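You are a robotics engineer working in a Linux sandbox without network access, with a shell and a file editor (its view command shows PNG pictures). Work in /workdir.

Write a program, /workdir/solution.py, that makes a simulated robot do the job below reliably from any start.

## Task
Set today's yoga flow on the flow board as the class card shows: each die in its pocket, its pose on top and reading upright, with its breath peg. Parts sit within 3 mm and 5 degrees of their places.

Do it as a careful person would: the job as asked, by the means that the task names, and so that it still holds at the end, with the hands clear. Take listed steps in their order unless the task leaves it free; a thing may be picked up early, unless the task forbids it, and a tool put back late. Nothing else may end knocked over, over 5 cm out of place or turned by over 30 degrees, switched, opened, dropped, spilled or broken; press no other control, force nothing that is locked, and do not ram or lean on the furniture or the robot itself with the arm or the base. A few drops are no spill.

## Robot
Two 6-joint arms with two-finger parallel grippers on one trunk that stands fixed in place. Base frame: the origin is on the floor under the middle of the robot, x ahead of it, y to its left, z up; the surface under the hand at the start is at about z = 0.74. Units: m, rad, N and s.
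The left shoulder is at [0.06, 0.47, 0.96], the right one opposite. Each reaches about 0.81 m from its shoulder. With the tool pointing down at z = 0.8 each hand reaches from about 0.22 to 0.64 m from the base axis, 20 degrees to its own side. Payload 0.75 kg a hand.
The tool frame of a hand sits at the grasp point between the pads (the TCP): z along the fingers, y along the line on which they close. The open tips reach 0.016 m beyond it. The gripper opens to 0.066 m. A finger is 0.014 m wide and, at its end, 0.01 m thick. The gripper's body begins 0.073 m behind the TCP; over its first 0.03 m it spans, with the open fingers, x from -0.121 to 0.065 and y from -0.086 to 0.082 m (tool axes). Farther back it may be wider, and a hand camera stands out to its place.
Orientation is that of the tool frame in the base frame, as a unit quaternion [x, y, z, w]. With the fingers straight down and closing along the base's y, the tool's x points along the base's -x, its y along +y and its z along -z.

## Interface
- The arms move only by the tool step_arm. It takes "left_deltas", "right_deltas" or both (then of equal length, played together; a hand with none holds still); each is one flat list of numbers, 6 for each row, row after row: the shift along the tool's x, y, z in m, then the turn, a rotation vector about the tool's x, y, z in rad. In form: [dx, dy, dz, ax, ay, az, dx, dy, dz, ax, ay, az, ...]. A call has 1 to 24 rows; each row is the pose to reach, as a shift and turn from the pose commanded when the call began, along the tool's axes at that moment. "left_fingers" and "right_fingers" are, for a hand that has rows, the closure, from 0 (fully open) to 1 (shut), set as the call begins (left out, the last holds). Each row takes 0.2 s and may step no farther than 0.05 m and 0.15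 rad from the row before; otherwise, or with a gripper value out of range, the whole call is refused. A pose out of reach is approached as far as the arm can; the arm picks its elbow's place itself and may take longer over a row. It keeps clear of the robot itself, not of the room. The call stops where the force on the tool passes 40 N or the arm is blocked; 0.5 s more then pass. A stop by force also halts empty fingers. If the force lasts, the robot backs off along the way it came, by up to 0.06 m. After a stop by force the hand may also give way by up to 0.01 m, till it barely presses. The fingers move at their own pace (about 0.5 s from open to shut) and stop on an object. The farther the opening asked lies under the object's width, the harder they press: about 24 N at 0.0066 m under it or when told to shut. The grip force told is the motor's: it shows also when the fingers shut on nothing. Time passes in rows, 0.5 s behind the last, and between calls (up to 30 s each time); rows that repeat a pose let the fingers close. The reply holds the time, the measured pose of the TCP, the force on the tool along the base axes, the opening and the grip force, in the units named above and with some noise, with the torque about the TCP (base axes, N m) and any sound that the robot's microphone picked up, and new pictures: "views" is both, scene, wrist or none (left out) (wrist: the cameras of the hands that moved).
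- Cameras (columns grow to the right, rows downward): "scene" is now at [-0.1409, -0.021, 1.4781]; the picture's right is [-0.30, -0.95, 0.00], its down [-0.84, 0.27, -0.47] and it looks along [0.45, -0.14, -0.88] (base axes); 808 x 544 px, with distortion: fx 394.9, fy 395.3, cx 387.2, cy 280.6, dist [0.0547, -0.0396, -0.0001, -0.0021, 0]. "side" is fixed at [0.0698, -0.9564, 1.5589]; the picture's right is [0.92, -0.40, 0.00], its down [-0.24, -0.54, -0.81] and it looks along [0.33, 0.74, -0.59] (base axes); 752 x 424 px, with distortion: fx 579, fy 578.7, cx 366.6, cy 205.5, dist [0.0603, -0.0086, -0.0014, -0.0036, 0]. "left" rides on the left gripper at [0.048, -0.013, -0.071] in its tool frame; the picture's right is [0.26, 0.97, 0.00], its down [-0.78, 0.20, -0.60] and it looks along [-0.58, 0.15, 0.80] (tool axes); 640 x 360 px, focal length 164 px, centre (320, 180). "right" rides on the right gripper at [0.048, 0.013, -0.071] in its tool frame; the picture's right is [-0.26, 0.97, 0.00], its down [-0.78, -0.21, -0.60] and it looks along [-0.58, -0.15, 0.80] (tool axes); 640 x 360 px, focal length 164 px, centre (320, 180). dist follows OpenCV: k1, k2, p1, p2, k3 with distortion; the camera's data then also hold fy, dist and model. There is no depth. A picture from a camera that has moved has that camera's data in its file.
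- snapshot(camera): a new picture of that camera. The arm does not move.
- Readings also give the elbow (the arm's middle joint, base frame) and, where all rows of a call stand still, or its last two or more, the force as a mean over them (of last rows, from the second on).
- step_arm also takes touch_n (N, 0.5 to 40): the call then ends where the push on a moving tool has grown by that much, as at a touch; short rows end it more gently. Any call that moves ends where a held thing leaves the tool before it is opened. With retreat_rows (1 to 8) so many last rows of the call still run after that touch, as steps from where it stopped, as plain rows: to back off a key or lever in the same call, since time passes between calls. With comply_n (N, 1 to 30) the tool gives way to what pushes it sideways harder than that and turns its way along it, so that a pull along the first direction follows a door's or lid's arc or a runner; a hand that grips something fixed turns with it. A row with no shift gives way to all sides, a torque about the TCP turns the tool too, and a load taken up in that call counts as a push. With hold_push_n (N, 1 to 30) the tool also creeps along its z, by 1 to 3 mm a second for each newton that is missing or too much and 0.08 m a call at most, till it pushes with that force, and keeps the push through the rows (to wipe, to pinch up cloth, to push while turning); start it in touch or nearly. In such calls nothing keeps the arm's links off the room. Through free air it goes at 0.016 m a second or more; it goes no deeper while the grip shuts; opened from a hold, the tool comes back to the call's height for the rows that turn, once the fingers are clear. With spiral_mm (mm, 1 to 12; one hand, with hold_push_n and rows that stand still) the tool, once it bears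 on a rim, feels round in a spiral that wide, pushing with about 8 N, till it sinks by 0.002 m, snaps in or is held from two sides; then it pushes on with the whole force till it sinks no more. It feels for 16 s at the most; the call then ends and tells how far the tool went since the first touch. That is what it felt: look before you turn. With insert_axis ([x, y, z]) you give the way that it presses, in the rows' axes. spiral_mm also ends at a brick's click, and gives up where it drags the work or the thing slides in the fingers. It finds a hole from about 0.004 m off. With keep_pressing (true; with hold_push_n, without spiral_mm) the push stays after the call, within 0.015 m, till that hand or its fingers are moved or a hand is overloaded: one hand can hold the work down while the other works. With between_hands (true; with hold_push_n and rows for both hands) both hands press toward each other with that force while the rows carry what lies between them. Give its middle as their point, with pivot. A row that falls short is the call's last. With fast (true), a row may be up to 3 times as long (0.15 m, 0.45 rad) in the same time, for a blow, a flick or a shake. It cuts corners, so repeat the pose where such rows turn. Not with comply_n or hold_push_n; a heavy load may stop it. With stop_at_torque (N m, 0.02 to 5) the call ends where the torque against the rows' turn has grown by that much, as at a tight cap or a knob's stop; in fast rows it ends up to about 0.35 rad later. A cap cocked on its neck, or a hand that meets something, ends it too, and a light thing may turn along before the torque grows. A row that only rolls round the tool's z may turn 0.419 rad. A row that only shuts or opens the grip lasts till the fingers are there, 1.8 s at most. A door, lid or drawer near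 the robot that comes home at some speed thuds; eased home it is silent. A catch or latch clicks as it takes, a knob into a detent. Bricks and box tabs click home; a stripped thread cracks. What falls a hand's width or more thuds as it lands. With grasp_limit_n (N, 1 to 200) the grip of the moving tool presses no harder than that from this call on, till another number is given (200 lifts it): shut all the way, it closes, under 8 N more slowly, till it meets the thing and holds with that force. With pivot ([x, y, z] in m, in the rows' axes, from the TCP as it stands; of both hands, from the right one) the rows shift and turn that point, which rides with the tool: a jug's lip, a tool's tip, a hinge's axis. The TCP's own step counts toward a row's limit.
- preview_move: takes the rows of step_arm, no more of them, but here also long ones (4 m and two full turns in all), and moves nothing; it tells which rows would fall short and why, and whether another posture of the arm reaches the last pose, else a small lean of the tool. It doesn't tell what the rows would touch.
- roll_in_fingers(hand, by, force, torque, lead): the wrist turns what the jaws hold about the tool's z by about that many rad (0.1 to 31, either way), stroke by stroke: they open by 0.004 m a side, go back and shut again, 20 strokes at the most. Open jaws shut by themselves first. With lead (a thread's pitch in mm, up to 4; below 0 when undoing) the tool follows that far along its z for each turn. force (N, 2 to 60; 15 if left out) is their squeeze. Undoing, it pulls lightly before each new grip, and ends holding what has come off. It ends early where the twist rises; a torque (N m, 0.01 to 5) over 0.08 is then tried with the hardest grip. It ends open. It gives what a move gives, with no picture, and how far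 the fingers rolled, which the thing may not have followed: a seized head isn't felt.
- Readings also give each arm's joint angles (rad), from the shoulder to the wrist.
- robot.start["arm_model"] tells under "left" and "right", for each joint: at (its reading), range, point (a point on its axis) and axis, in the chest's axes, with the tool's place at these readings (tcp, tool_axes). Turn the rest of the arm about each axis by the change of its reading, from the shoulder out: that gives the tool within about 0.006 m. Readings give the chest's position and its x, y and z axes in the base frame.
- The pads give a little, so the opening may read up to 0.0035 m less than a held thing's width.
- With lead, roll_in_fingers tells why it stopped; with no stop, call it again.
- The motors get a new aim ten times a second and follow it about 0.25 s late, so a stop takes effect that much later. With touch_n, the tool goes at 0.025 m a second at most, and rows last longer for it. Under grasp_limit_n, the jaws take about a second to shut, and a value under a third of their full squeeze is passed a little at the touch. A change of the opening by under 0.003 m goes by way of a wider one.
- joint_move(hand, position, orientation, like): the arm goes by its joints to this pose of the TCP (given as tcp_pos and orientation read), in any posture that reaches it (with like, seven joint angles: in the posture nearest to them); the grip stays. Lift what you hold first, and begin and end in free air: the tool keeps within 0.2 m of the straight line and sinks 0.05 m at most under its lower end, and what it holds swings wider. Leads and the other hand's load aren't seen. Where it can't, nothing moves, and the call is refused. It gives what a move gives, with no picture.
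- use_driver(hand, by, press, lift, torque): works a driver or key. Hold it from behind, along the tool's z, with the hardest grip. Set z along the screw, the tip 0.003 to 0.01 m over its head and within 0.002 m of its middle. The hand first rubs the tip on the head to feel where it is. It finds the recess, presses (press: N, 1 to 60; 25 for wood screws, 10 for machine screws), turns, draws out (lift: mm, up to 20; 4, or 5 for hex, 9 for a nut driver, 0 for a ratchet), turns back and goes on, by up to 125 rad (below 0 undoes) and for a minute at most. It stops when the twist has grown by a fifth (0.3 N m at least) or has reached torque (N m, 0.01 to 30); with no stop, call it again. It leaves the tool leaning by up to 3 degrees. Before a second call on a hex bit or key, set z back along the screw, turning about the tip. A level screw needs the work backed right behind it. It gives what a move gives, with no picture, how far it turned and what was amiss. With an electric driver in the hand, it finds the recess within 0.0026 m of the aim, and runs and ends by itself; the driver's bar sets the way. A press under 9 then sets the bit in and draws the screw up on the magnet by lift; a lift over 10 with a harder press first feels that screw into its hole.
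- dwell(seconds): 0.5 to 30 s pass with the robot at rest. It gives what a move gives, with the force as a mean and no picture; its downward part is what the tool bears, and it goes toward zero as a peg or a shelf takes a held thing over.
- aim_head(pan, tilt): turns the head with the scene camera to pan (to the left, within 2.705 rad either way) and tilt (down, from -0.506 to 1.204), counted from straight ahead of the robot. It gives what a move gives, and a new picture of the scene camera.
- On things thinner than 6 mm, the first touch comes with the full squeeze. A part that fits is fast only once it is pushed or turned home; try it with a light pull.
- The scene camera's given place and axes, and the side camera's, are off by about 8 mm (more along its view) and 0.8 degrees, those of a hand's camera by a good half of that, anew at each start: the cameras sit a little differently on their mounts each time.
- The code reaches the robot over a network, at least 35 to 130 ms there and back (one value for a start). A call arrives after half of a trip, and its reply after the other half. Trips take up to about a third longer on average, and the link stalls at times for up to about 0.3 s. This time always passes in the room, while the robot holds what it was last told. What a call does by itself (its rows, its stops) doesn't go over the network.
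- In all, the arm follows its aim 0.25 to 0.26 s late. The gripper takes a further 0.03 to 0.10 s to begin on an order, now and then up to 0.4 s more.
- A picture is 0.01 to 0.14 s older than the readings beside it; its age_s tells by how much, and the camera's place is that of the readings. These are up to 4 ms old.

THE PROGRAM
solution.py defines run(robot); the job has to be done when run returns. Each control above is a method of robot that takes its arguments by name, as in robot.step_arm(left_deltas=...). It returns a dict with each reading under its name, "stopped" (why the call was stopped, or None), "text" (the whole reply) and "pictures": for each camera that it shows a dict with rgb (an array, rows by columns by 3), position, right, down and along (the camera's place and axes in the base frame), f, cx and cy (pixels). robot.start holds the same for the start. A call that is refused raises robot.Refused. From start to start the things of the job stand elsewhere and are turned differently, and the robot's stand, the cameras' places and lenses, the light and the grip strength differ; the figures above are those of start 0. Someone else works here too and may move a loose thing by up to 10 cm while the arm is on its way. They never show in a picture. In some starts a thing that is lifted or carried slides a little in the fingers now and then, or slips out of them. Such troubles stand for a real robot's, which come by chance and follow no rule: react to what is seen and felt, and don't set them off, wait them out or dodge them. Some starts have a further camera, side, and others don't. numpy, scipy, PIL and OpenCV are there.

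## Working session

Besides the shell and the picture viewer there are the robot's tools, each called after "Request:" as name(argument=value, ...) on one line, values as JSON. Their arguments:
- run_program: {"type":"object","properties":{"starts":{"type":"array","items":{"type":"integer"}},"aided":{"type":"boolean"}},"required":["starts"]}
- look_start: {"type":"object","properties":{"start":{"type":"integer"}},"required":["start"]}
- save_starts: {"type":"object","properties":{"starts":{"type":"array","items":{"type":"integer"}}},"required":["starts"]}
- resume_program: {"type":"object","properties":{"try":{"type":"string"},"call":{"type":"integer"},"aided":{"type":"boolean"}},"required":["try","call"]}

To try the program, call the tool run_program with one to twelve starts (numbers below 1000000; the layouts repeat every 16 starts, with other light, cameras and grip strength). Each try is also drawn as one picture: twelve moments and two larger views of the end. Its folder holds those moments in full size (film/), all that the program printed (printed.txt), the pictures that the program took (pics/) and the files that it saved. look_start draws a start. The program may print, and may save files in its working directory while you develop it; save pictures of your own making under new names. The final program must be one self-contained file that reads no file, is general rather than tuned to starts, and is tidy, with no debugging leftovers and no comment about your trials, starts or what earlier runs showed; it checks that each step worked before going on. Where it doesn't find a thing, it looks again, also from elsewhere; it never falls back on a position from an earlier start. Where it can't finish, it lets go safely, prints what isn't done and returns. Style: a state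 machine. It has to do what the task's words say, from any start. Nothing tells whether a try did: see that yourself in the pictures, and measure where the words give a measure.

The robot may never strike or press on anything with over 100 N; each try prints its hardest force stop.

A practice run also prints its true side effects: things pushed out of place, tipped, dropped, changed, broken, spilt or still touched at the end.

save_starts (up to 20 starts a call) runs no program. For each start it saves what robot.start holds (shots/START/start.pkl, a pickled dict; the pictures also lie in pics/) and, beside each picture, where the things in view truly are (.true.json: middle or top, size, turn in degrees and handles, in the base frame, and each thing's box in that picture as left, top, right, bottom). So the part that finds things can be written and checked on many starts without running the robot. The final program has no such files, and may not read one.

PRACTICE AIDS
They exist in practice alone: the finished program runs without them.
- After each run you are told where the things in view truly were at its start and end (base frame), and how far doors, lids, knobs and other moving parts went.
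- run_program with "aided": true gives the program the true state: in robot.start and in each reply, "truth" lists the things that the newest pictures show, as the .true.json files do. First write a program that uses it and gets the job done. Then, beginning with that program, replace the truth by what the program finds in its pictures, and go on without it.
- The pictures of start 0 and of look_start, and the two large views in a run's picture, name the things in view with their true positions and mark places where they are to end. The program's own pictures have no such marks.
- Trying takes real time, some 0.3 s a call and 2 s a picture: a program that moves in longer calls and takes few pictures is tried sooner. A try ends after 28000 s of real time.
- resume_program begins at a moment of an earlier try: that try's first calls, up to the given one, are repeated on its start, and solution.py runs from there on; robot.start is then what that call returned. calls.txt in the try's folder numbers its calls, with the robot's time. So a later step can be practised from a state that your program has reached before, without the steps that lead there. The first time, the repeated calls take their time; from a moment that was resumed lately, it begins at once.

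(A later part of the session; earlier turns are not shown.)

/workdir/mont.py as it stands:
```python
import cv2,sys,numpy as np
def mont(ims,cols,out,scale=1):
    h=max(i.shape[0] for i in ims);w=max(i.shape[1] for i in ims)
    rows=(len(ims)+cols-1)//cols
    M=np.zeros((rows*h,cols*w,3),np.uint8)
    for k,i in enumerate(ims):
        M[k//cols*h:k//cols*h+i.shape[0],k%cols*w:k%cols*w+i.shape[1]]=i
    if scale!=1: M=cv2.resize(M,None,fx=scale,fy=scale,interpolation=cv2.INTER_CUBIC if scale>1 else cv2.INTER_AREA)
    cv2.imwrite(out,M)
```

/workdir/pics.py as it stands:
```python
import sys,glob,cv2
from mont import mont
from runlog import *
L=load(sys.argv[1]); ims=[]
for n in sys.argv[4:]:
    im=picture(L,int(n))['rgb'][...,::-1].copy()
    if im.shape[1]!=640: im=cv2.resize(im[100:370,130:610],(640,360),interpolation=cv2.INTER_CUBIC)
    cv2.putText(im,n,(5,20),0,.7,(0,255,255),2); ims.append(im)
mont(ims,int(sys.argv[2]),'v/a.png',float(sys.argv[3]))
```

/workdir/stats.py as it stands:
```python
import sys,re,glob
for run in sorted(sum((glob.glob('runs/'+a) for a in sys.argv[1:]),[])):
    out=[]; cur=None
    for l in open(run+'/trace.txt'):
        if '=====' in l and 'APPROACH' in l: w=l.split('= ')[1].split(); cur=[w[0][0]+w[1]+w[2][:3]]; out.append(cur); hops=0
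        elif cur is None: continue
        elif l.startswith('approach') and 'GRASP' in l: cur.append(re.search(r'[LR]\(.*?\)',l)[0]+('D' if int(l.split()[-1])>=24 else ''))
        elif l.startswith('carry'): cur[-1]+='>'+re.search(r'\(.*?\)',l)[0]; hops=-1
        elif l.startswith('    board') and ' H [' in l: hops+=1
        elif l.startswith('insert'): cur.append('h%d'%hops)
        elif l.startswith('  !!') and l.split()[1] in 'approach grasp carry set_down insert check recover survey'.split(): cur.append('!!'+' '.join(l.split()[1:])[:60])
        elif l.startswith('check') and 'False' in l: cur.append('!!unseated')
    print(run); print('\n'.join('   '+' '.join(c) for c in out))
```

Request:
run_program(starts=[131,135,138,140,143,148,149,164], aided=true)

```text
start 131: the program ran to its end; ended at 1219 s after 574 calls; force stops 0; side effects: none; picture: runs/024_start131/film.png
truly, at the start (base frame, m): flow board middle [0.581, 0.088, 0.753], turned -92.0 degrees; green pose die middle [0.376, 0.001, 0.76], turned -119.0 degrees; purple pose die middle [0.426, 0.274, 0.76], turned -83.0 degrees; red pose die middle [0.468, 0.138, 0.76], turned 179.0 degrees; yellow pose die middle [0.39, 0.349, 0.76], turned -14.0 degrees; teal pose die middle [0.331, 0.195, 0.76], turned 8.0 degrees; black pose die middle [0.388, 0.08, 0.76], turned 29.0 degrees; blue breath peg middle [0.374, -0.182, 0.755], turned -31.0 degrees; orange breath peg middle [0.296, 0.245, 0.755], turned -164.0 degrees; orange breath peg middle [0.319, -0.001, 0.755], turned -118.0 degrees; blue breath peg middle [0.364, 0.138, 0.755], turned -114.0 degrees; blue breath peg middle [0.317, 0.14, 0.755], turned -165.0 degrees; orange breath peg middle [0.543, -0.183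, 0.755], turned -160.0 degrees; peg holder middle [0.395, -0.1, 0.75], turned -90.0 degrees
truly, at the end (base frame, m): flow board middle [0.58, 0.088, 0.753], turned -92.0 degrees; green pose die middle [0.602, 0.257, 0.774], turned -92.0 degrees; purple pose die middle [0.6, 0.189, 0.774], turned -92.0 degrees; red pose die middle [0.598, 0.121, 0.774], turned -92.0 degrees; yellow pose die middle [0.595, 0.054, 0.774], turned -92.0 degrees; teal pose die middle [0.593, -0.015, 0.774], turned -92.0 degrees; black pose die middle [0.59, -0.083, 0.774], turned -92.0 degrees; blue breath peg middle [0.537, -0.013, 0.77], turned -144.0 degrees; orange breath peg middle [0.542, 0.123, 0.77], turned -59.0 degrees; orange breath peg middle [0.544, 0.192, 0.77], turned 6.0 degrees; blue breath peg middle [0.539, 0.056, 0.77], turned -158.0 degrees; blue breath peg middle [0.547, 0.259, 0.77], turned 60.0 degrees; orange breath peg middle [0.534, -0.08, 0.77], turned -121.0 degrees; white petal middle [0.43, 0.539, 0.784], turned -90.0 degrees; white petal middle [0.43, 0.595, 0.784], turned -90.0 degrees; white petal middle [0.43, 0.651, 0.784], turned -90.0 degrees
INSERT: dropped on purpose
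CARRY: dropped on purpose
CARRY: dropped on purpose
INSERT: dropped on purpose
CARRY: the red die is not in the fingers
CARRY: dropped on purpose
INSERT: dropped on purpose
GRASP: dropped on purpose
INSERT: the black die does not sit in the fingers as it should
CARRY: the left arm stopped: stopped in row 11 (left hand): the held thing left the tool; the commanded pose is now the measured one
CARRY: the left arm stopped: stopped in row 20 (left hand): the held thing left the tool; the commanded pose is now the measured one
The flow is set.
VERDICT ok
calls 574 t 1219.2 real 1607 cpu 207

start 135: the program ran to its end; ended at 2105 s after 1047 calls; force stops 0; side effects: fl peg2 on the floor; picture: runs/024_start135/film.png
truly, at the start (base frame, m): flow board middle [0.549, 0.079, 0.753], turned -95.0 degrees; green pose die middle [0.314, 0.002, 0.76], turned -101.0 degrees; purple pose die middle [0.394, 0.262, 0.76], turned 94.0 degrees; red pose die middle [0.361, 0.128, 0.76], turned 176.0 degrees; yellow pose die middle [0.303, 0.376, 0.76], turned 49.0 degrees; teal pose die middle [0.303, 0.22, 0.76], turned -25.0 degrees; black pose die middle [0.422, 0.098, 0.76], turned 21.0 degrees; blue breath peg middle [0.438, -0.125, 0.755], turned -7.0 degrees; orange breath peg middle [0.383, -0.158, 0.749], turned -180.0 degrees; orange breath peg middle [0.415, 0.045, 0.755], turned 174.0 degrees; blue breath peg middle [0.269, -0.175, 0.755], turned 58.0 degrees; blue breath peg middle [0.308, -0.169, 0.755], turned -165.0 degrees; orange breath peg middle [0.255, -0.127, 0.755], turned -131.0 degrees; peg holder middle [0.345, -0.1, 0.75], turned -90.0 degrees; white petal middle [0.38, 0.539, 0.784], turned -90.0 degrees
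truly, at the end (base frame, m): flow board middle [0.549, 0.079, 0.753], turned -95.0 degrees; green pose die middle [0.581, 0.247, 0.774], turned -95.0 degrees; purple pose die middle [0.574, 0.179, 0.774], turned -95.0 degrees; red pose die middle [0.568, 0.111, 0.774], turned -96.0 degrees; yellow pose die middle [0.562, 0.044, 0.774], turned -95.0 degrees; teal pose die middle [0.555, -0.024, 0.774], turned -95.0 degrees; black pose die middle [0.548, -0.092, 0.774], turned -95.0 degrees; blue breath peg middle [0.5, -0.019, 0.77], turned 14.0 degrees; orange breath peg middle [0.493, -0.087, 0.77], turned -159.0 degrees; orange breath peg middle [0.835, -0.048, 0.009], turned 127.0 degrees; blue breath peg middle [0.506, 0.049, 0.77], turned -46.0 degrees; blue breath peg middle [0.525, 0.252, 0.77], turned -159.0 degrees; orange breath peg middle [0.519, 0.184, 0.77], turned -22.0 degrees; white petal middle [0.38, 0.539, 0.784], turned -90.0 degrees; white petal middle [0.38, 0.595, 0.784], turned -90.0 degrees; white petal middle [0.38, 0.651, 0.784], turned -90.0 degrees
INSERT: dropped on purpose
CARRY: dropped on purpose
APPROACH: the purple die is not where it was
CARRY: dropped on purpose
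INSERT: dropped on purpose
GRASP: the left arm stopped: stopped in row 4 (left hand): the held thing left the tool; the commanded pose is now the measured one
CARRY: dropped on purpose
INSERT: the board does not show where it was
CARRY: dropped on purpose
CARRY: dropped on purpose
GRASP: the purple die is not in the fingers
INSERT: the board does not show where it was
Not done: hole 3
VERDICT [(3, 'orange breath peg')]
calls 1047 t 2105.3 real 2564 cpu 377

start 138: the program ran to its end; ended at 1195 s after 546 calls; force stops 0; side effects: none; picture: runs/024_start138/film.png
truly, at the start (base frame, m): flow board middle [0.586, 0.095, 0.753], turned -95.0 degrees; green pose die middle [0.369, -0.015, 0.76], turned -95.0 degrees; purple pose die middle [0.32, 0.076, 0.76], turned 11.0 degrees; red pose die middle [0.397, 0.062, 0.76], turned -148.0 degrees; yellow pose die middle [0.391, 0.295, 0.76], turned -74.0 degrees; teal pose die middle [0.333, 0.187, 0.76], turned -29.0 degrees; black pose die middle [0.433, -0.013, 0.76], turned -25.0 degrees; blue breath peg middle [0.465, -0.236, 0.755], turned 170.0 degrees; orange breath peg middle [0.434, 0.154, 0.755], turned -21.0 degrees; orange breath peg middle [0.356, -0.19, 0.749], turned -180.0 degrees; blue breath peg middle [0.451, 0.053, 0.755], turned -167.0 degrees; blue breath peg middle [0.316, -0.067, 0.755], turned 16.0 degrees; orange breath peg middle [0.381, 0.133, 0.755], turned 19.0 degrees; peg holder middle [0.409, -0.119, 0.75], turned -90.0 degrees; white petal middle [0.43, 0.489, 0.784], turned -90.0 degrees; white petal middle [0.515, 0.517, 0.784], turned -90.0 degrees
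truly, at the end (base frame, m): flow board middle [0.59, 0.087, 0.753], turned -94.0 degrees; green pose die middle [0.618, 0.255, 0.774], turned -94.0 degrees; purple pose die middle [0.613, 0.188, 0.774], turned -94.0 degrees; red pose die middle [0.608, 0.12, 0.774], turned -94.0 degrees; yellow pose die middle [0.603, 0.053, 0.774], turned -94.0 degrees; teal pose die middle [0.598, -0.016, 0.774], turned -94.0 degrees; black pose die middle [0.593, -0.084, 0.774], turned -95.0 degrees; blue breath peg middle [0.543, -0.011, 0.77], turned 85.0 degrees; orange breath peg middle [0.552, 0.124, 0.77], turned -12.0 degrees; orange breath peg middle [0.537, -0.079, 0.77], turned -95.0 degrees; blue breath peg middle [0.562, 0.26, 0.77], turned -117.0 degrees; blue breath peg middle [0.547, 0.056, 0.77], turned 56.0 degrees; orange breath peg middle [0.557, 0.192, 0.77], turned 160.0 degrees; white petal middle [0.43, 0.545, 0.784], turned -90.0 degrees; white petal middle [0.43, 0.489, 0.784], turned -90.0 degrees; white petal middle [0.43, 0.601, 0.784], turned -90.0 degrees
CARRY: dropped on purpose
INSERT: dropped on purpose
CARRY: dropped on purpose
CARRY: dropped on purpose
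GRASP: dropped on purpose
INSERT: dropped on purpose
GRASP: the hand does not get down to the part
CARRY: dropped on purpose
The flow is set.
VERDICT ok
calls 546 t 1195.3 real 1633 cpu 258

start 140: the program ran to its end; ended at 1100 s after 549 calls; force stops 0; side effects: none; picture: runs/024_start140/film.png
truly, at the start (base frame, m): flow board middle [0.597, 0.189, 0.753], turned -88.0 degrees; green pose die middle [0.329, 0.068, 0.76], turned -57.0 degrees; purple pose die middle [0.401, 0.426, 0.76], turned -158.0 degrees; red pose die middle [0.468, 0.137, 0.76], turned 178.0 degrees; yellow pose die middle [0.48, 0.326, 0.76], turned -23.0 degrees; teal pose die middle [0.396, 0.226, 0.76], turned -28.0 degrees; black pose die middle [0.406, 0.105, 0.76], turned 0.0 degrees; blue breath peg middle [0.506, -0.104, 0.755], turned 69.0 degrees; orange breath peg middle [0.45, -0.135, 0.755], turned 0.0 degrees; orange breath peg middle [0.402, -0.135, 0.755], turned -115.0 degrees; blue breath peg middle [0.493, 0.0, 0.755], turned 162.0 degrees; blue breath peg middle [0.467, 0.073, 0.755], turned -107.0 degrees; orange breath peg middle [0.329, 0.236, 0.755], turned -153.0 degrees; peg holder middle [0.395, -0.05, 0.75], turned -90.0 degrees; white petal middle [0.43, 0.589, 0.784], turned -90.0 degrees
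truly, at the end (base frame, m): flow board middle [0.596, 0.189, 0.753], turned -88.0 degrees; green pose die middle [0.605, 0.359, 0.774], turned -87.0 degrees; purple pose die middle [0.608, 0.291, 0.774], turned -88.0 degrees; red pose die middle [0.611, 0.223, 0.774], turned -88.0 degrees; yellow pose die middle [0.614, 0.156, 0.774], turned -87.0 degrees; teal pose die middle [0.616, 0.088, 0.774], turned -88.0 degrees; black pose die middle [0.619, 0.02, 0.774], turned -87.0 degrees; blue breath peg middle [0.56, 0.085, 0.77], turned 116.0 degrees; orange breath peg middle [0.563, 0.017, 0.77], turned -108.0 degrees; orange breath peg middle [0.555, 0.222, 0.77], turned -12.0 degrees; blue breath peg middle [0.557, 0.153, 0.77], turned 166.0 degrees; blue breath peg middle [0.549, 0.357, 0.77], turned 23.0 degrees; orange breath peg middle [0.552, 0.289, 0.77], turned 174.0 degrees; white petal middle [0.43, 0.589, 0.784], turned -90.0 degrees; white petal middle [0.43, 0.645, 0.784], turned -90.0 degrees; white petal middle [0.43, 0.701, 0.784], turned -90.0 degrees
CARRY: dropped on purpose
SET_DOWN: dropped on purpose
CARRY: dropped on purpose
CARRY: dropped on purpose
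CARRY: dropped on purpose
INSERT: dropped on purpose
CARRY: dropped on purpose
The flow is set.
VERDICT ok
calls 549 t 1100.4 real 1432 cpu 169

start 143: the program ran to its end; ended at 1301 s after 556 calls; force stops 0; side effects: fl peg1 on the floor; picture: runs/024_start143/film.png
truly, at the start (base frame, m): flow board middle [0.59, 0.123, 0.753], turned -92.0 degrees; green pose die middle [0.348, 0.11, 0.76], turned -69.0 degrees; purple pose die middle [0.514, 0.383, 0.76], turned -172.0 degrees; red pose die middle [0.458, 0.218, 0.76], turned -164.0 degrees; yellow pose die middle [0.466, 0.321, 0.76], turned -164.0 degrees; teal pose die middle [0.34, 0.291, 0.76], turned -33.0 degrees; black pose die middle [0.445, 0.079, 0.76], turned 7.0 degrees; blue breath peg middle [0.305, 0.046, 0.755], turned -121.0 degrees; orange breath peg middle [0.407, -0.15, 0.755], turned -37.0 degrees; orange breath peg middle [0.403, 0.163, 0.755], turned 157.0 degrees; blue breath peg middle [0.316, -0.084, 0.755], turned -68.0 degrees; blue breath peg middle [0.344, -0.138, 0.755], turned -135.0 degrees; orange breath peg middle [0.468, -0.127, 0.755], turned 94.0 degrees; peg holder middle [0.395, -0.05, 0.75], turned -90.0 degrees; white petal middle [0.429, 0.589, 0.784], turned -90.0 degrees; white petal middle [0.514, 0.617, 0.784], turned -90.0 degrees
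truly, at the end (base frame, m): flow board middle [0.591, 0.123, 0.753], turned -92.0 degrees; green pose die middle [0.612, 0.292, 0.774], turned -92.0 degrees; purple pose die middle [0.61, 0.225, 0.774], turned -92.0 degrees; red pose die middle [0.608, 0.156, 0.774], turned -92.0 degrees; yellow pose die middle [0.605, 0.089, 0.774], turned -92.0 degrees; teal pose die middle [0.603, 0.02, 0.774], turned -92.0 degrees; black pose die middle [0.6, -0.048, 0.774], turned -92.0 degrees; blue breath peg middle [0.557, 0.294, 0.77], turned -6.0 degrees; orange breath peg middle [0.465, -0.877, 0.009], turned -20.0 degrees; orange breath peg middle [0.555, 0.227, 0.77], turned -63.0 degrees; blue breath peg middle [0.55, 0.09, 0.77], turned -95.0 degrees; blue breath peg middle [0.547, 0.022, 0.77], turned -111.0 degrees; orange breath peg middle [0.545, -0.045, 0.77], turned -67.0 degrees; white petal middle [0.429, 0.589, 0.784], turned -90.0 degrees; white petal middle [0.429, 0.645, 0.784], turned -90.0 degrees; white petal middle [0.429, 0.701, 0.784], turned -90.0 degrees
INSERT: dropped on purpose
GRASP: dropped on purpose
INSERT: dropped on purpose
CARRY: dropped on purpose
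CARRY: dropped on purpose
CARRY: dropped on purpose
CARRY: dropped on purpose
APPROACH: the orange peg is not where it was
APPROACH: the orange peg is not where it was
APPROACH: the orange peg is not where it was
APPROACH: the orange peg is not where it was
APPROACH: the orange peg is not where it was
APPROACH: the orange peg is not where it was
Not done: hole 3
VERDICT [(3, 'orange breath peg')]
calls 556 t 1301.2 real 1669 cpu 246

start 148: the program ran to its end; ended at 1460 s after 584 calls; force stops 0; side effects: none; picture: runs/024_start148/film.png
truly, at the start (base frame, m): flow board middle [0.614, 0.211, 0.753], turned 93.0 degrees; green pose die middle [0.378, 0.05, 0.76], turned -58.0 degrees; purple pose die middle [0.361, 0.361, 0.76], turned -171.0 degrees; red pose die middle [0.434, 0.194, 0.76], turned 169.0 degrees; yellow pose die middle [0.45, 0.281, 0.76], turned 47.0 degrees; teal pose die middle [0.465, 0.358, 0.76], turned 9.0 degrees; black pose die middle [0.489, 0.037, 0.76], turned 0.0 degrees; blue breath peg middle [0.499, -0.087, 0.755], turned -171.0 degrees; orange breath peg middle [0.332, -0.121, 0.755], turned -180.0 degrees; orange breath peg middle [0.311, 0.004, 0.755], turned 76.0 degrees; blue breath peg middle [0.496, -0.131, 0.755], turned -50.0 degrees; blue breath peg middle [0.562, -0.077, 0.755], turned -72.0 degrees; orange breath peg middle [0.494, 0.205, 0.755], turned -7.0 degrees; peg holder middle [0.395, -0.05, 0.75], turned -90.0 degrees
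truly, at the end (base frame, m): flow board middle [0.614, 0.211, 0.753], turned 93.0 degrees; green pose die middle [0.615, 0.04, 0.781], turned 93.0 degrees; purple pose die middle [0.603, 0.108, 0.774], turned 94.0 degrees; red pose die middle [0.6, 0.176, 0.774], turned 93.0 degrees; yellow pose die middle [0.596, 0.244, 0.774], turned 93.0 degrees; teal pose die middle [0.593, 0.312, 0.774], turned 93.0 degrees; black pose die middle [0.589, 0.379, 0.774], turned 93.0 degrees; blue breath peg middle [0.649, 0.315, 0.77], turned -127.0 degrees; orange breath peg middle [0.645, 0.383, 0.77], turned -104.0 degrees; orange breath peg middle [0.659, 0.111, 0.77], turned 19.0 degrees; blue breath peg middle [0.663, 0.043, 0.77], turned -21.0 degrees; blue breath peg middle [0.652, 0.247, 0.77], turned 52.0 degrees; orange breath peg middle [0.7, 0.107, 0.749], turned 27.0 degrees; white petal middle [0.43, 0.589, 0.784], turned -90.0 degrees; white petal middle [0.43, 0.645, 0.784], turned -90.0 degrees; white petal middle [0.43, 0.701, 0.784], turned -90.0 degrees
APPROACH: the orange peg is not where it was
CARRY: dropped on purpose
INSERT: dropped on purpose
CARRY: dropped on purpose
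GRASP: the red die is not in the fingers
INSERT: dropped on purpose
CARRY: dropped on purpose
CARRY: dropped on purpose
CARRY: dropped on purpose
GRASP: the purple die is not in the fingers
There is no way to bring the green die to pocket 1.
There is no way to bring the orange peg to hole 3.
Not done: pocket 1, hole 3
VERDICT [(1, 'green pose die'), (3, 'orange breath peg')]
calls 584 t 1459.7 real 1930 cpu 382

start 149: the program ran to its end; ended at 1328 s after 583 calls; force stops 0; side effects: none; picture: runs/024_start149/film.png
truly, at the start (base frame, m): flow board middle [0.538, -0.067, 0.753], turned 98.0 degrees; green pose die middle [0.326, -0.091, 0.76], turned -85.0 degrees; purple pose die middle [0.472, 0.225, 0.76], turned -72.0 degrees; red pose die middle [0.377, 0.091, 0.76], turned 166.0 degrees; yellow pose die middle [0.397, 0.183, 0.76], turned 67.0 degrees; teal pose die middle [0.284, 0.156, 0.76], turned 14.0 degrees; black pose die middle [0.37, -0.028, 0.76], turned 0.0 degrees; blue breath peg middle [0.295, 0.087, 0.755], turned 11.0 degrees; orange breath peg middle [0.34, -0.295, 0.755], turned 1.0 degrees; orange breath peg middle [0.41, -0.107, 0.755], turned -45.0 degrees; blue breath peg middle [0.264, -0.088, 0.755], turned 17.0 degrees; blue breath peg middle [0.302, -0.279, 0.755], turned 41.0 degrees; orange breath peg middle [0.301, -0.042, 0.755], turned -174.0 degrees; peg holder middle [0.345, -0.2, 0.75], turned -90.0 degrees; white petal middle [0.38, 0.439, 0.784], turned -90.0 degrees; white petal middle [0.465, 0.467, 0.784], turned -90.0 degrees
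truly, at the end (base frame, m): flow board middle [0.537, -0.067, 0.753], turned 98.0 degrees; green pose die middle [0.545, -0.237, 0.774], turned 98.0 degrees; purple pose die middle [0.535, -0.17, 0.774], turned 98.0 degrees; red pose die middle [0.526, -0.102, 0.774], turned 98.0 degrees; yellow pose die middle [0.516, -0.035, 0.774], turned 98.0 degrees; teal pose die middle [0.507, 0.031, 0.774], turned 98.0 degrees; black pose die middle [0.497, 0.1, 0.774], turned 98.0 degrees; blue breath peg middle [0.563, 0.04, 0.77], turned -51.0 degrees; orange breath peg middle [0.582, -0.095, 0.77], turned -111.0 degrees; orange breath peg middle [0.591, -0.162, 0.77], turned 162.0 degrees; blue breath peg middle [0.601, -0.229, 0.77], turned 20.0 degrees; blue breath peg middle [0.572, -0.028, 0.77], turned -69.0 degrees; orange breath peg middle [0.553, 0.107, 0.77], turned 27.0 degrees; white petal middle [0.38, 0.551, 0.784], turned -90.0 degrees; white petal middle [0.38, 0.607, 0.784], turned -90.0 degrees; white petal middle [0.38, 0.495, 0.784], turned -90.0 degrees
INSERT: dropped on purpose
CARRY: dropped on purpose
CARRY: dropped on purpose
GRASP: dropped on purpose
CARRY: dropped on purpose
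CARRY: dropped on purpose
CARRY: dropped on purpose
The flow is set.
VERDICT ok
calls 583 t 1327.7 real 1742 cpu 280

start 164: the program ran to its end; ended at 1272 s after 526 calls; force stops 0; side effects: none; picture: runs/024_start164/film.png
truly, at the start (base frame, m): flow board middle [0.614, 0.211, 0.753], turned 93.0 degrees; green pose die middle [0.378, 0.05, 0.76], turned -58.0 degrees; purple pose die middle [0.36, 0.361, 0.76], turned -171.0 degrees; red pose die middle [0.434, 0.194, 0.76], turned 169.0 degrees; yellow pose die middle [0.45, 0.281, 0.76], turned 47.0 degrees; teal pose die middle [0.464, 0.359, 0.76], turned 9.0 degrees; black pose die middle [0.489, 0.038, 0.76], turned 0.0 degrees; blue breath peg middle [0.499, -0.087, 0.755], turned -171.0 degrees; orange breath peg middle [0.333, -0.121, 0.755], turned -180.0 degrees; orange breath peg middle [0.311, 0.004, 0.755], turned 76.0 degrees; blue breath peg middle [0.496, -0.131, 0.755], turned -50.0 degrees; blue breath peg middle [0.562, -0.077, 0.755], turned -72.0 degrees; orange breath peg middle [0.493, 0.205, 0.755], turned -7.0 degrees; peg holder middle [0.395, -0.05, 0.75], turned -90.0 degrees; white petal middle [0.429, 0.589, 0.784], turned -90.0 degrees; white petal middle [0.514, 0.617, 0.784], turned -90.0 degrees
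truly, at the end (base frame, m): flow board middle [0.613, 0.211, 0.753], turned 93.0 degrees; green pose die middle [0.604, 0.041, 0.774], turned 93.0 degrees; purple pose die middle [0.601, 0.109, 0.774], turned 93.0 degrees; red pose die middle [0.598, 0.177, 0.774], turned 93.0 degrees; yellow pose die middle [0.595, 0.245, 0.774], turned 93.0 degrees; teal pose die middle [0.592, 0.312, 0.774], turned 92.0 degrees; black pose die middle [0.589, 0.381, 0.774], turned 92.0 degrees; blue breath peg middle [0.651, 0.247, 0.77], turned 84.0 degrees; orange breath peg middle [0.657, 0.111, 0.77], turned -85.0 degrees; orange breath peg middle [0.654, 0.179, 0.77], turned 49.0 degrees; blue breath peg middle [0.661, 0.043, 0.77], turned 176.0 degrees; blue breath peg middle [0.648, 0.315, 0.77], turned 35.0 degrees; orange breath peg middle [0.645, 0.383, 0.77], turned 4.0 degrees; white petal middle [0.429, 0.589, 0.784], turned -90.0 degrees; white petal middle [0.429, 0.645, 0.784], turned -90.0 degrees; white petal middle [0.429, 0.701, 0.784], turned -90.0 degrees
GRASP: dropped on purpose
CARRY: dropped on purpose
CARRY: dropped on purpose
CARRY: dropped on purpose
CARRY: dropped on purpose
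INSERT: dropped on purpose
CARRY: dropped on purpose
The flow is set.
VERDICT ok
calls 526 t 1272.4 real 1692 cpu 283
```

```bash
cd /workdir; python3 stats.py '024_start135' | sed 's/!![a-z]* #[0-9]* [a-z ]* !!/!!/' | cut -c1-330; grep -h 'DROP' runs/024_start1{35,43,48}/trace.txt | grep 'orange\|green'; grep -n 'green' runs/024_start148/trace.txt | cut -c1-120 | tail -12
```

```text
runs/024_start135
   p4yel L(139,30)>(-5,32) h1
   h5blu R(-7,30)>(24,30) h1
   h4blu R(145,30)>(54,30) !!insert #87 dropped on purpose
   h1blu L(-55,30)>(9,30) h1
   p1gre L(-11,45)>(-45,-30) L(-45,15)>(-4,15) h1
   p5tea L(-115,-30) !!carry #159 dropped on purpose
   p2pur !!approach #169 the purple die is not where it was
   h2ora L(0,15) !!carry #184 dropped on purpose
   p6bla L(16,-15)>(-105,45) R(164,15)>(-5,15) !!insert #265 dropped on purpose
   p3red L(-94,-15) !!grasp #279 the left arm stopped: stopped in row 4 (left hand !!grasp #279 the left arm stopped: stopped in row 4 (left hand
   p3red R(-93,-30)>(90,45) L(90,30)>(-135,30) L(-90,30)D !!carry #325 dropped on purpose
   p3red L(-23,15)>(-45,15) L(-135,30)>(-95,30) !!insert #352 the board does not show where it was
   p5tea L(37,-30) !!carry #372 dropped on purpose
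   p2pur L(93,15) !!carry #388 dropped on purpose
   h4blu R(158,30)>(54,30) h3
   h6ora R(90,50)>(144,-40) h1
   p6bla R(8,15)>(-5,15) h1
   p5tea L(-136,45)>(45,-30) R(-136,-30)>(-95,-27) h1
   p2pur L(-122,-15)>(29,55) L(-58,15) !!grasp #694 the purple die is not in the fingers
   p3red L(-125,30)>(-95,30) !!insert #709 the board does not show where it was
   p2pur L(100,-15)>(85,-15) h1
   h2ora L(-124,30)>(-5,29) h1
   p3red L(84,30)>(-15,30) L(-15,30)>(-15,30) R(75,15)>(29,15) L(29,30)>(-5,30) h1
    DROP 182 orange peg at [ 480.7  100.4  833.2]
    DROP 180 orange peg at [ 588.6  239.5  777.3]
    DROP 200 orange peg at [548.7 -60.  813. ]
    DROP 259 orange peg at [488.7 -84.1 838. ]
    DROP 149 orange peg at [ 622.   172.9  856. ]
    DROP 246 orange peg at [ 659.3  175.5  821.3]
    DROP 264 orange peg at [ 663.3  173.3  827.6]
    DROP 402 green die at [ 598.4   36.9  848.3]
306:choose #380 t=956 ->APPROACH =========== pocket 1 green at [ 380.3   46.5  759.9]
324:    DROP 402 green die at [ 598.4   36.9  848.3]
329:choose #410 t=1025 ->SEARCH =========== pocket 1 green at [ 350.3  142.3  812.7]
481:choose #583 t=1437 ->CHOOSE =========== hole 6 green at [ 623.6   32.3  776. ]
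482:choose #583 t=1437 ->UNBLOCK =========== hole 6 green at [ 623.6   32.3  776. ]
483:unblock #583 t=1437 ->CHOOSE =========== pocket 1 green at [ 623.6   32.3  776. ]
484:choose #583 t=1437 ->CHOOSE =========== hole 6 green at [ 623.6   32.3  776. ]
485:choose #583 t=1437 ->UNBLOCK =========== hole 6 green at [ 623.6   32.3  776. ]
486:unblock #583 t=1437 ->CHOOSE =========== hole 3 green at [ 623.6   32.3  776. ]
487:choose #583 t=1437 ->FINISH =========== hole 6 green at [ 623.6   32.3  776. ]
```

```bash
cd /workdir && awk '/#38[89]|#39[0-9]|#[45][0-9][0-9]/' runs/024_start135/trace.txt | grep '^search\|^choose\|^survey' | cut -c1-110 | head -8; grep -c '^search' runs/024_start135/trace.txt; sed -n '325,480p' runs/024_start148/trace.txt | grep '^survey\|^search\|^inspect\|INSPECT' | cut -c1-110; python3 pics.py runs/024_start148 2 1 410 583; python3 pics.py runs/024_start135 2 1 352 709 >/dev/null; cp v/a.png v/b.png; python3 pics.py runs/024_start148 2 1 410 >/dev/null; python3 -c "
import cv2,numpy as np
a=cv2.imread('v/a.png'); b=cv2.imread('v/b.png'); a=cv2.imread('runs/024_start148/pics/410_scene.png')
a=cv2.resize(a[130:310,130:450],None,fx=4,fy=4,interpolation=cv2.INTER_CUBIC)[100:560]; cv2.imwrite('v/a.png',np.vstack([a,b]))"; grep -B3 'does not show' runs/024_start135/trace.txt | cut -c1-120
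```

```text
survey #393 t=875 ->CHOOSE pur red tea bla blu ora ora_ board [ 555.6   77.9] -95.6 spots 9
choose #393 t=875 ->APPROACH =========== hole 4 blue at [ 273.3 -175.5  760.9]
survey #423 t=939 ->CHOOSE pur red tea bla ora ora_ board [ 555.6   77.9] -95.6 spots 9
choose #423 t=939 ->SEARCH =========== hole 4 blue at [ 511.9   48.3  775.5]
search #464 t=1034 ->CHOOSE 
choose #464 t=1034 ->APPROACH =========== hole 6 orange at [ 388.8 -165.4  748.8]
survey #485 t=1072 ->CHOOSE pur red tea bla ora board [ 555.6   77.9] -95.6 spots 9
choose #485 t=1072 ->SEARCH =========== hole 6 orange at [498.4 -89.  775.7]
10
survey #410 t=1025 ->CHOOSE pur red blu blu_ ora_ board [ 617.8  207.7] 92.9 spots 9
search #415 t=1040 ->CHOOSE 
survey #443 t=1113 ->CHOOSE pur red blu blu_ ora_ gre board [ 617.8  207.7] 92.9 spots 9
survey #466 t=1164 ->CHOOSE pur blu blu_ ora_ gre board [ 617.8  207.7] 92.9 spots 9
survey #503 t=1250 ->CHOOSE pur blu_ ora_ gre board [ 617.8  207.7] 92.9 spots 9
survey #551 t=1360 ->CHOOSE pur ora_ gre board [ 618.7  208. ] 92.5 spots 9
survey #561 t=1388 ->CHOOSE pur ora_ gre board [ 618.7  208. ] 92.5 spots 9
survey #583 t=1437 ->CHOOSE ora_ gre board [ 618.7  208. ] 92.5 spots 9
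grasp #350 t=784 ->CARRY w 39.2
    held #352 H [  3.1   0.2  13. ] d [-0.   0.   0.2] [-0.   0.1  0. ] s0.91
carry #352 t=787 ->INSERT L(-95,30)@[ 575  114  787]
  !! sight_board #352 the board does not show where it was
  !! insert #352 the board does not show where it was
--
grasp #707 t=1520 ->CARRY w 39.0
    held #709 H [  4.    0.3  11.8] d [-0.1  0.1  0.3] [-0.4 -0.  -0.3] s0.91
carry #709 t=1523 ->INSERT L(-95,30)@[ 575  113  786]
  !! sight_board #709 the board does not show where it was
  !! insert #709 the board does not show where it was[ WARN:0@0.033] global loadsave.cpp:275 findDecoder imread_('runs/024_start148/pics/410_scene.png'): can't open/read file: check file path/integrity
Traceback (most recent call last):
  File "<string>", line 4, in <module>
    a=cv2.resize(a[130:310,130:450],None,fx=4,fy=4,interpolation=cv2.INTER_CUBIC)[100:560]; cv2.imwrite('v/a.png',np.vstack([a,b]))
                 ~^^^^^^^^^^^^^^^^^
TypeError: 'NoneType' object is not subscriptable
```

View /workdir/v/a.png

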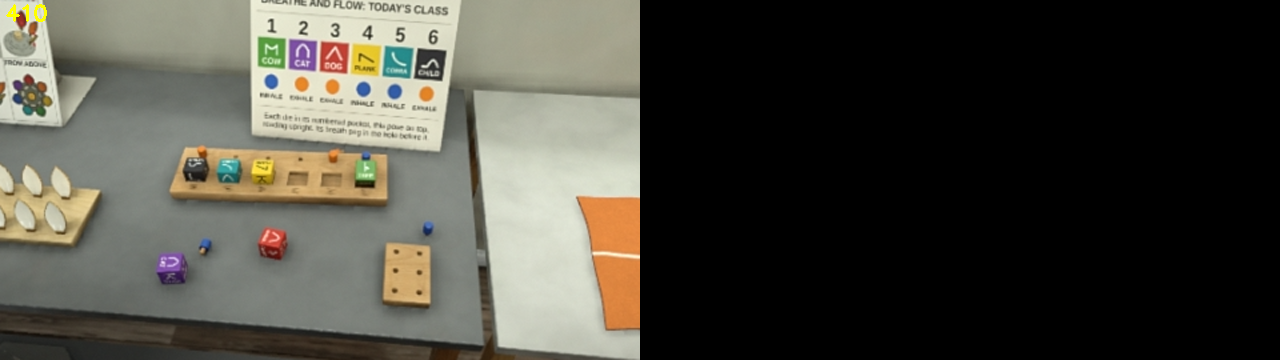

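```bash
cd /workdir && cat mk.sh && wc -l src/*.py
```

```text
#!/bin/bash
# ./mk.sh -> final build; ./mk.sh dev -> with trace
S="src/head.py src/ink.py src/geo.py src/vis.py src/see.py src/survey.py src/arm.py src/plan.py src/job.py"
if [ "$1" = dev ]; then cat $S exp/trace.py $2 > solution.py; else cat $S > solution.py; fi
python3 -m py_compile solution.py
   148 src/arm.py
   105 src/geo.py
    57 src/head.py
    29 src/ink.py
   657 src/job.py
    45 src/kin.py
   289 src/plan.py
   373 src/see.py
   128 src/survey.py
   334 src/vis.py
    16 src/vis0.py
  2181 total
```

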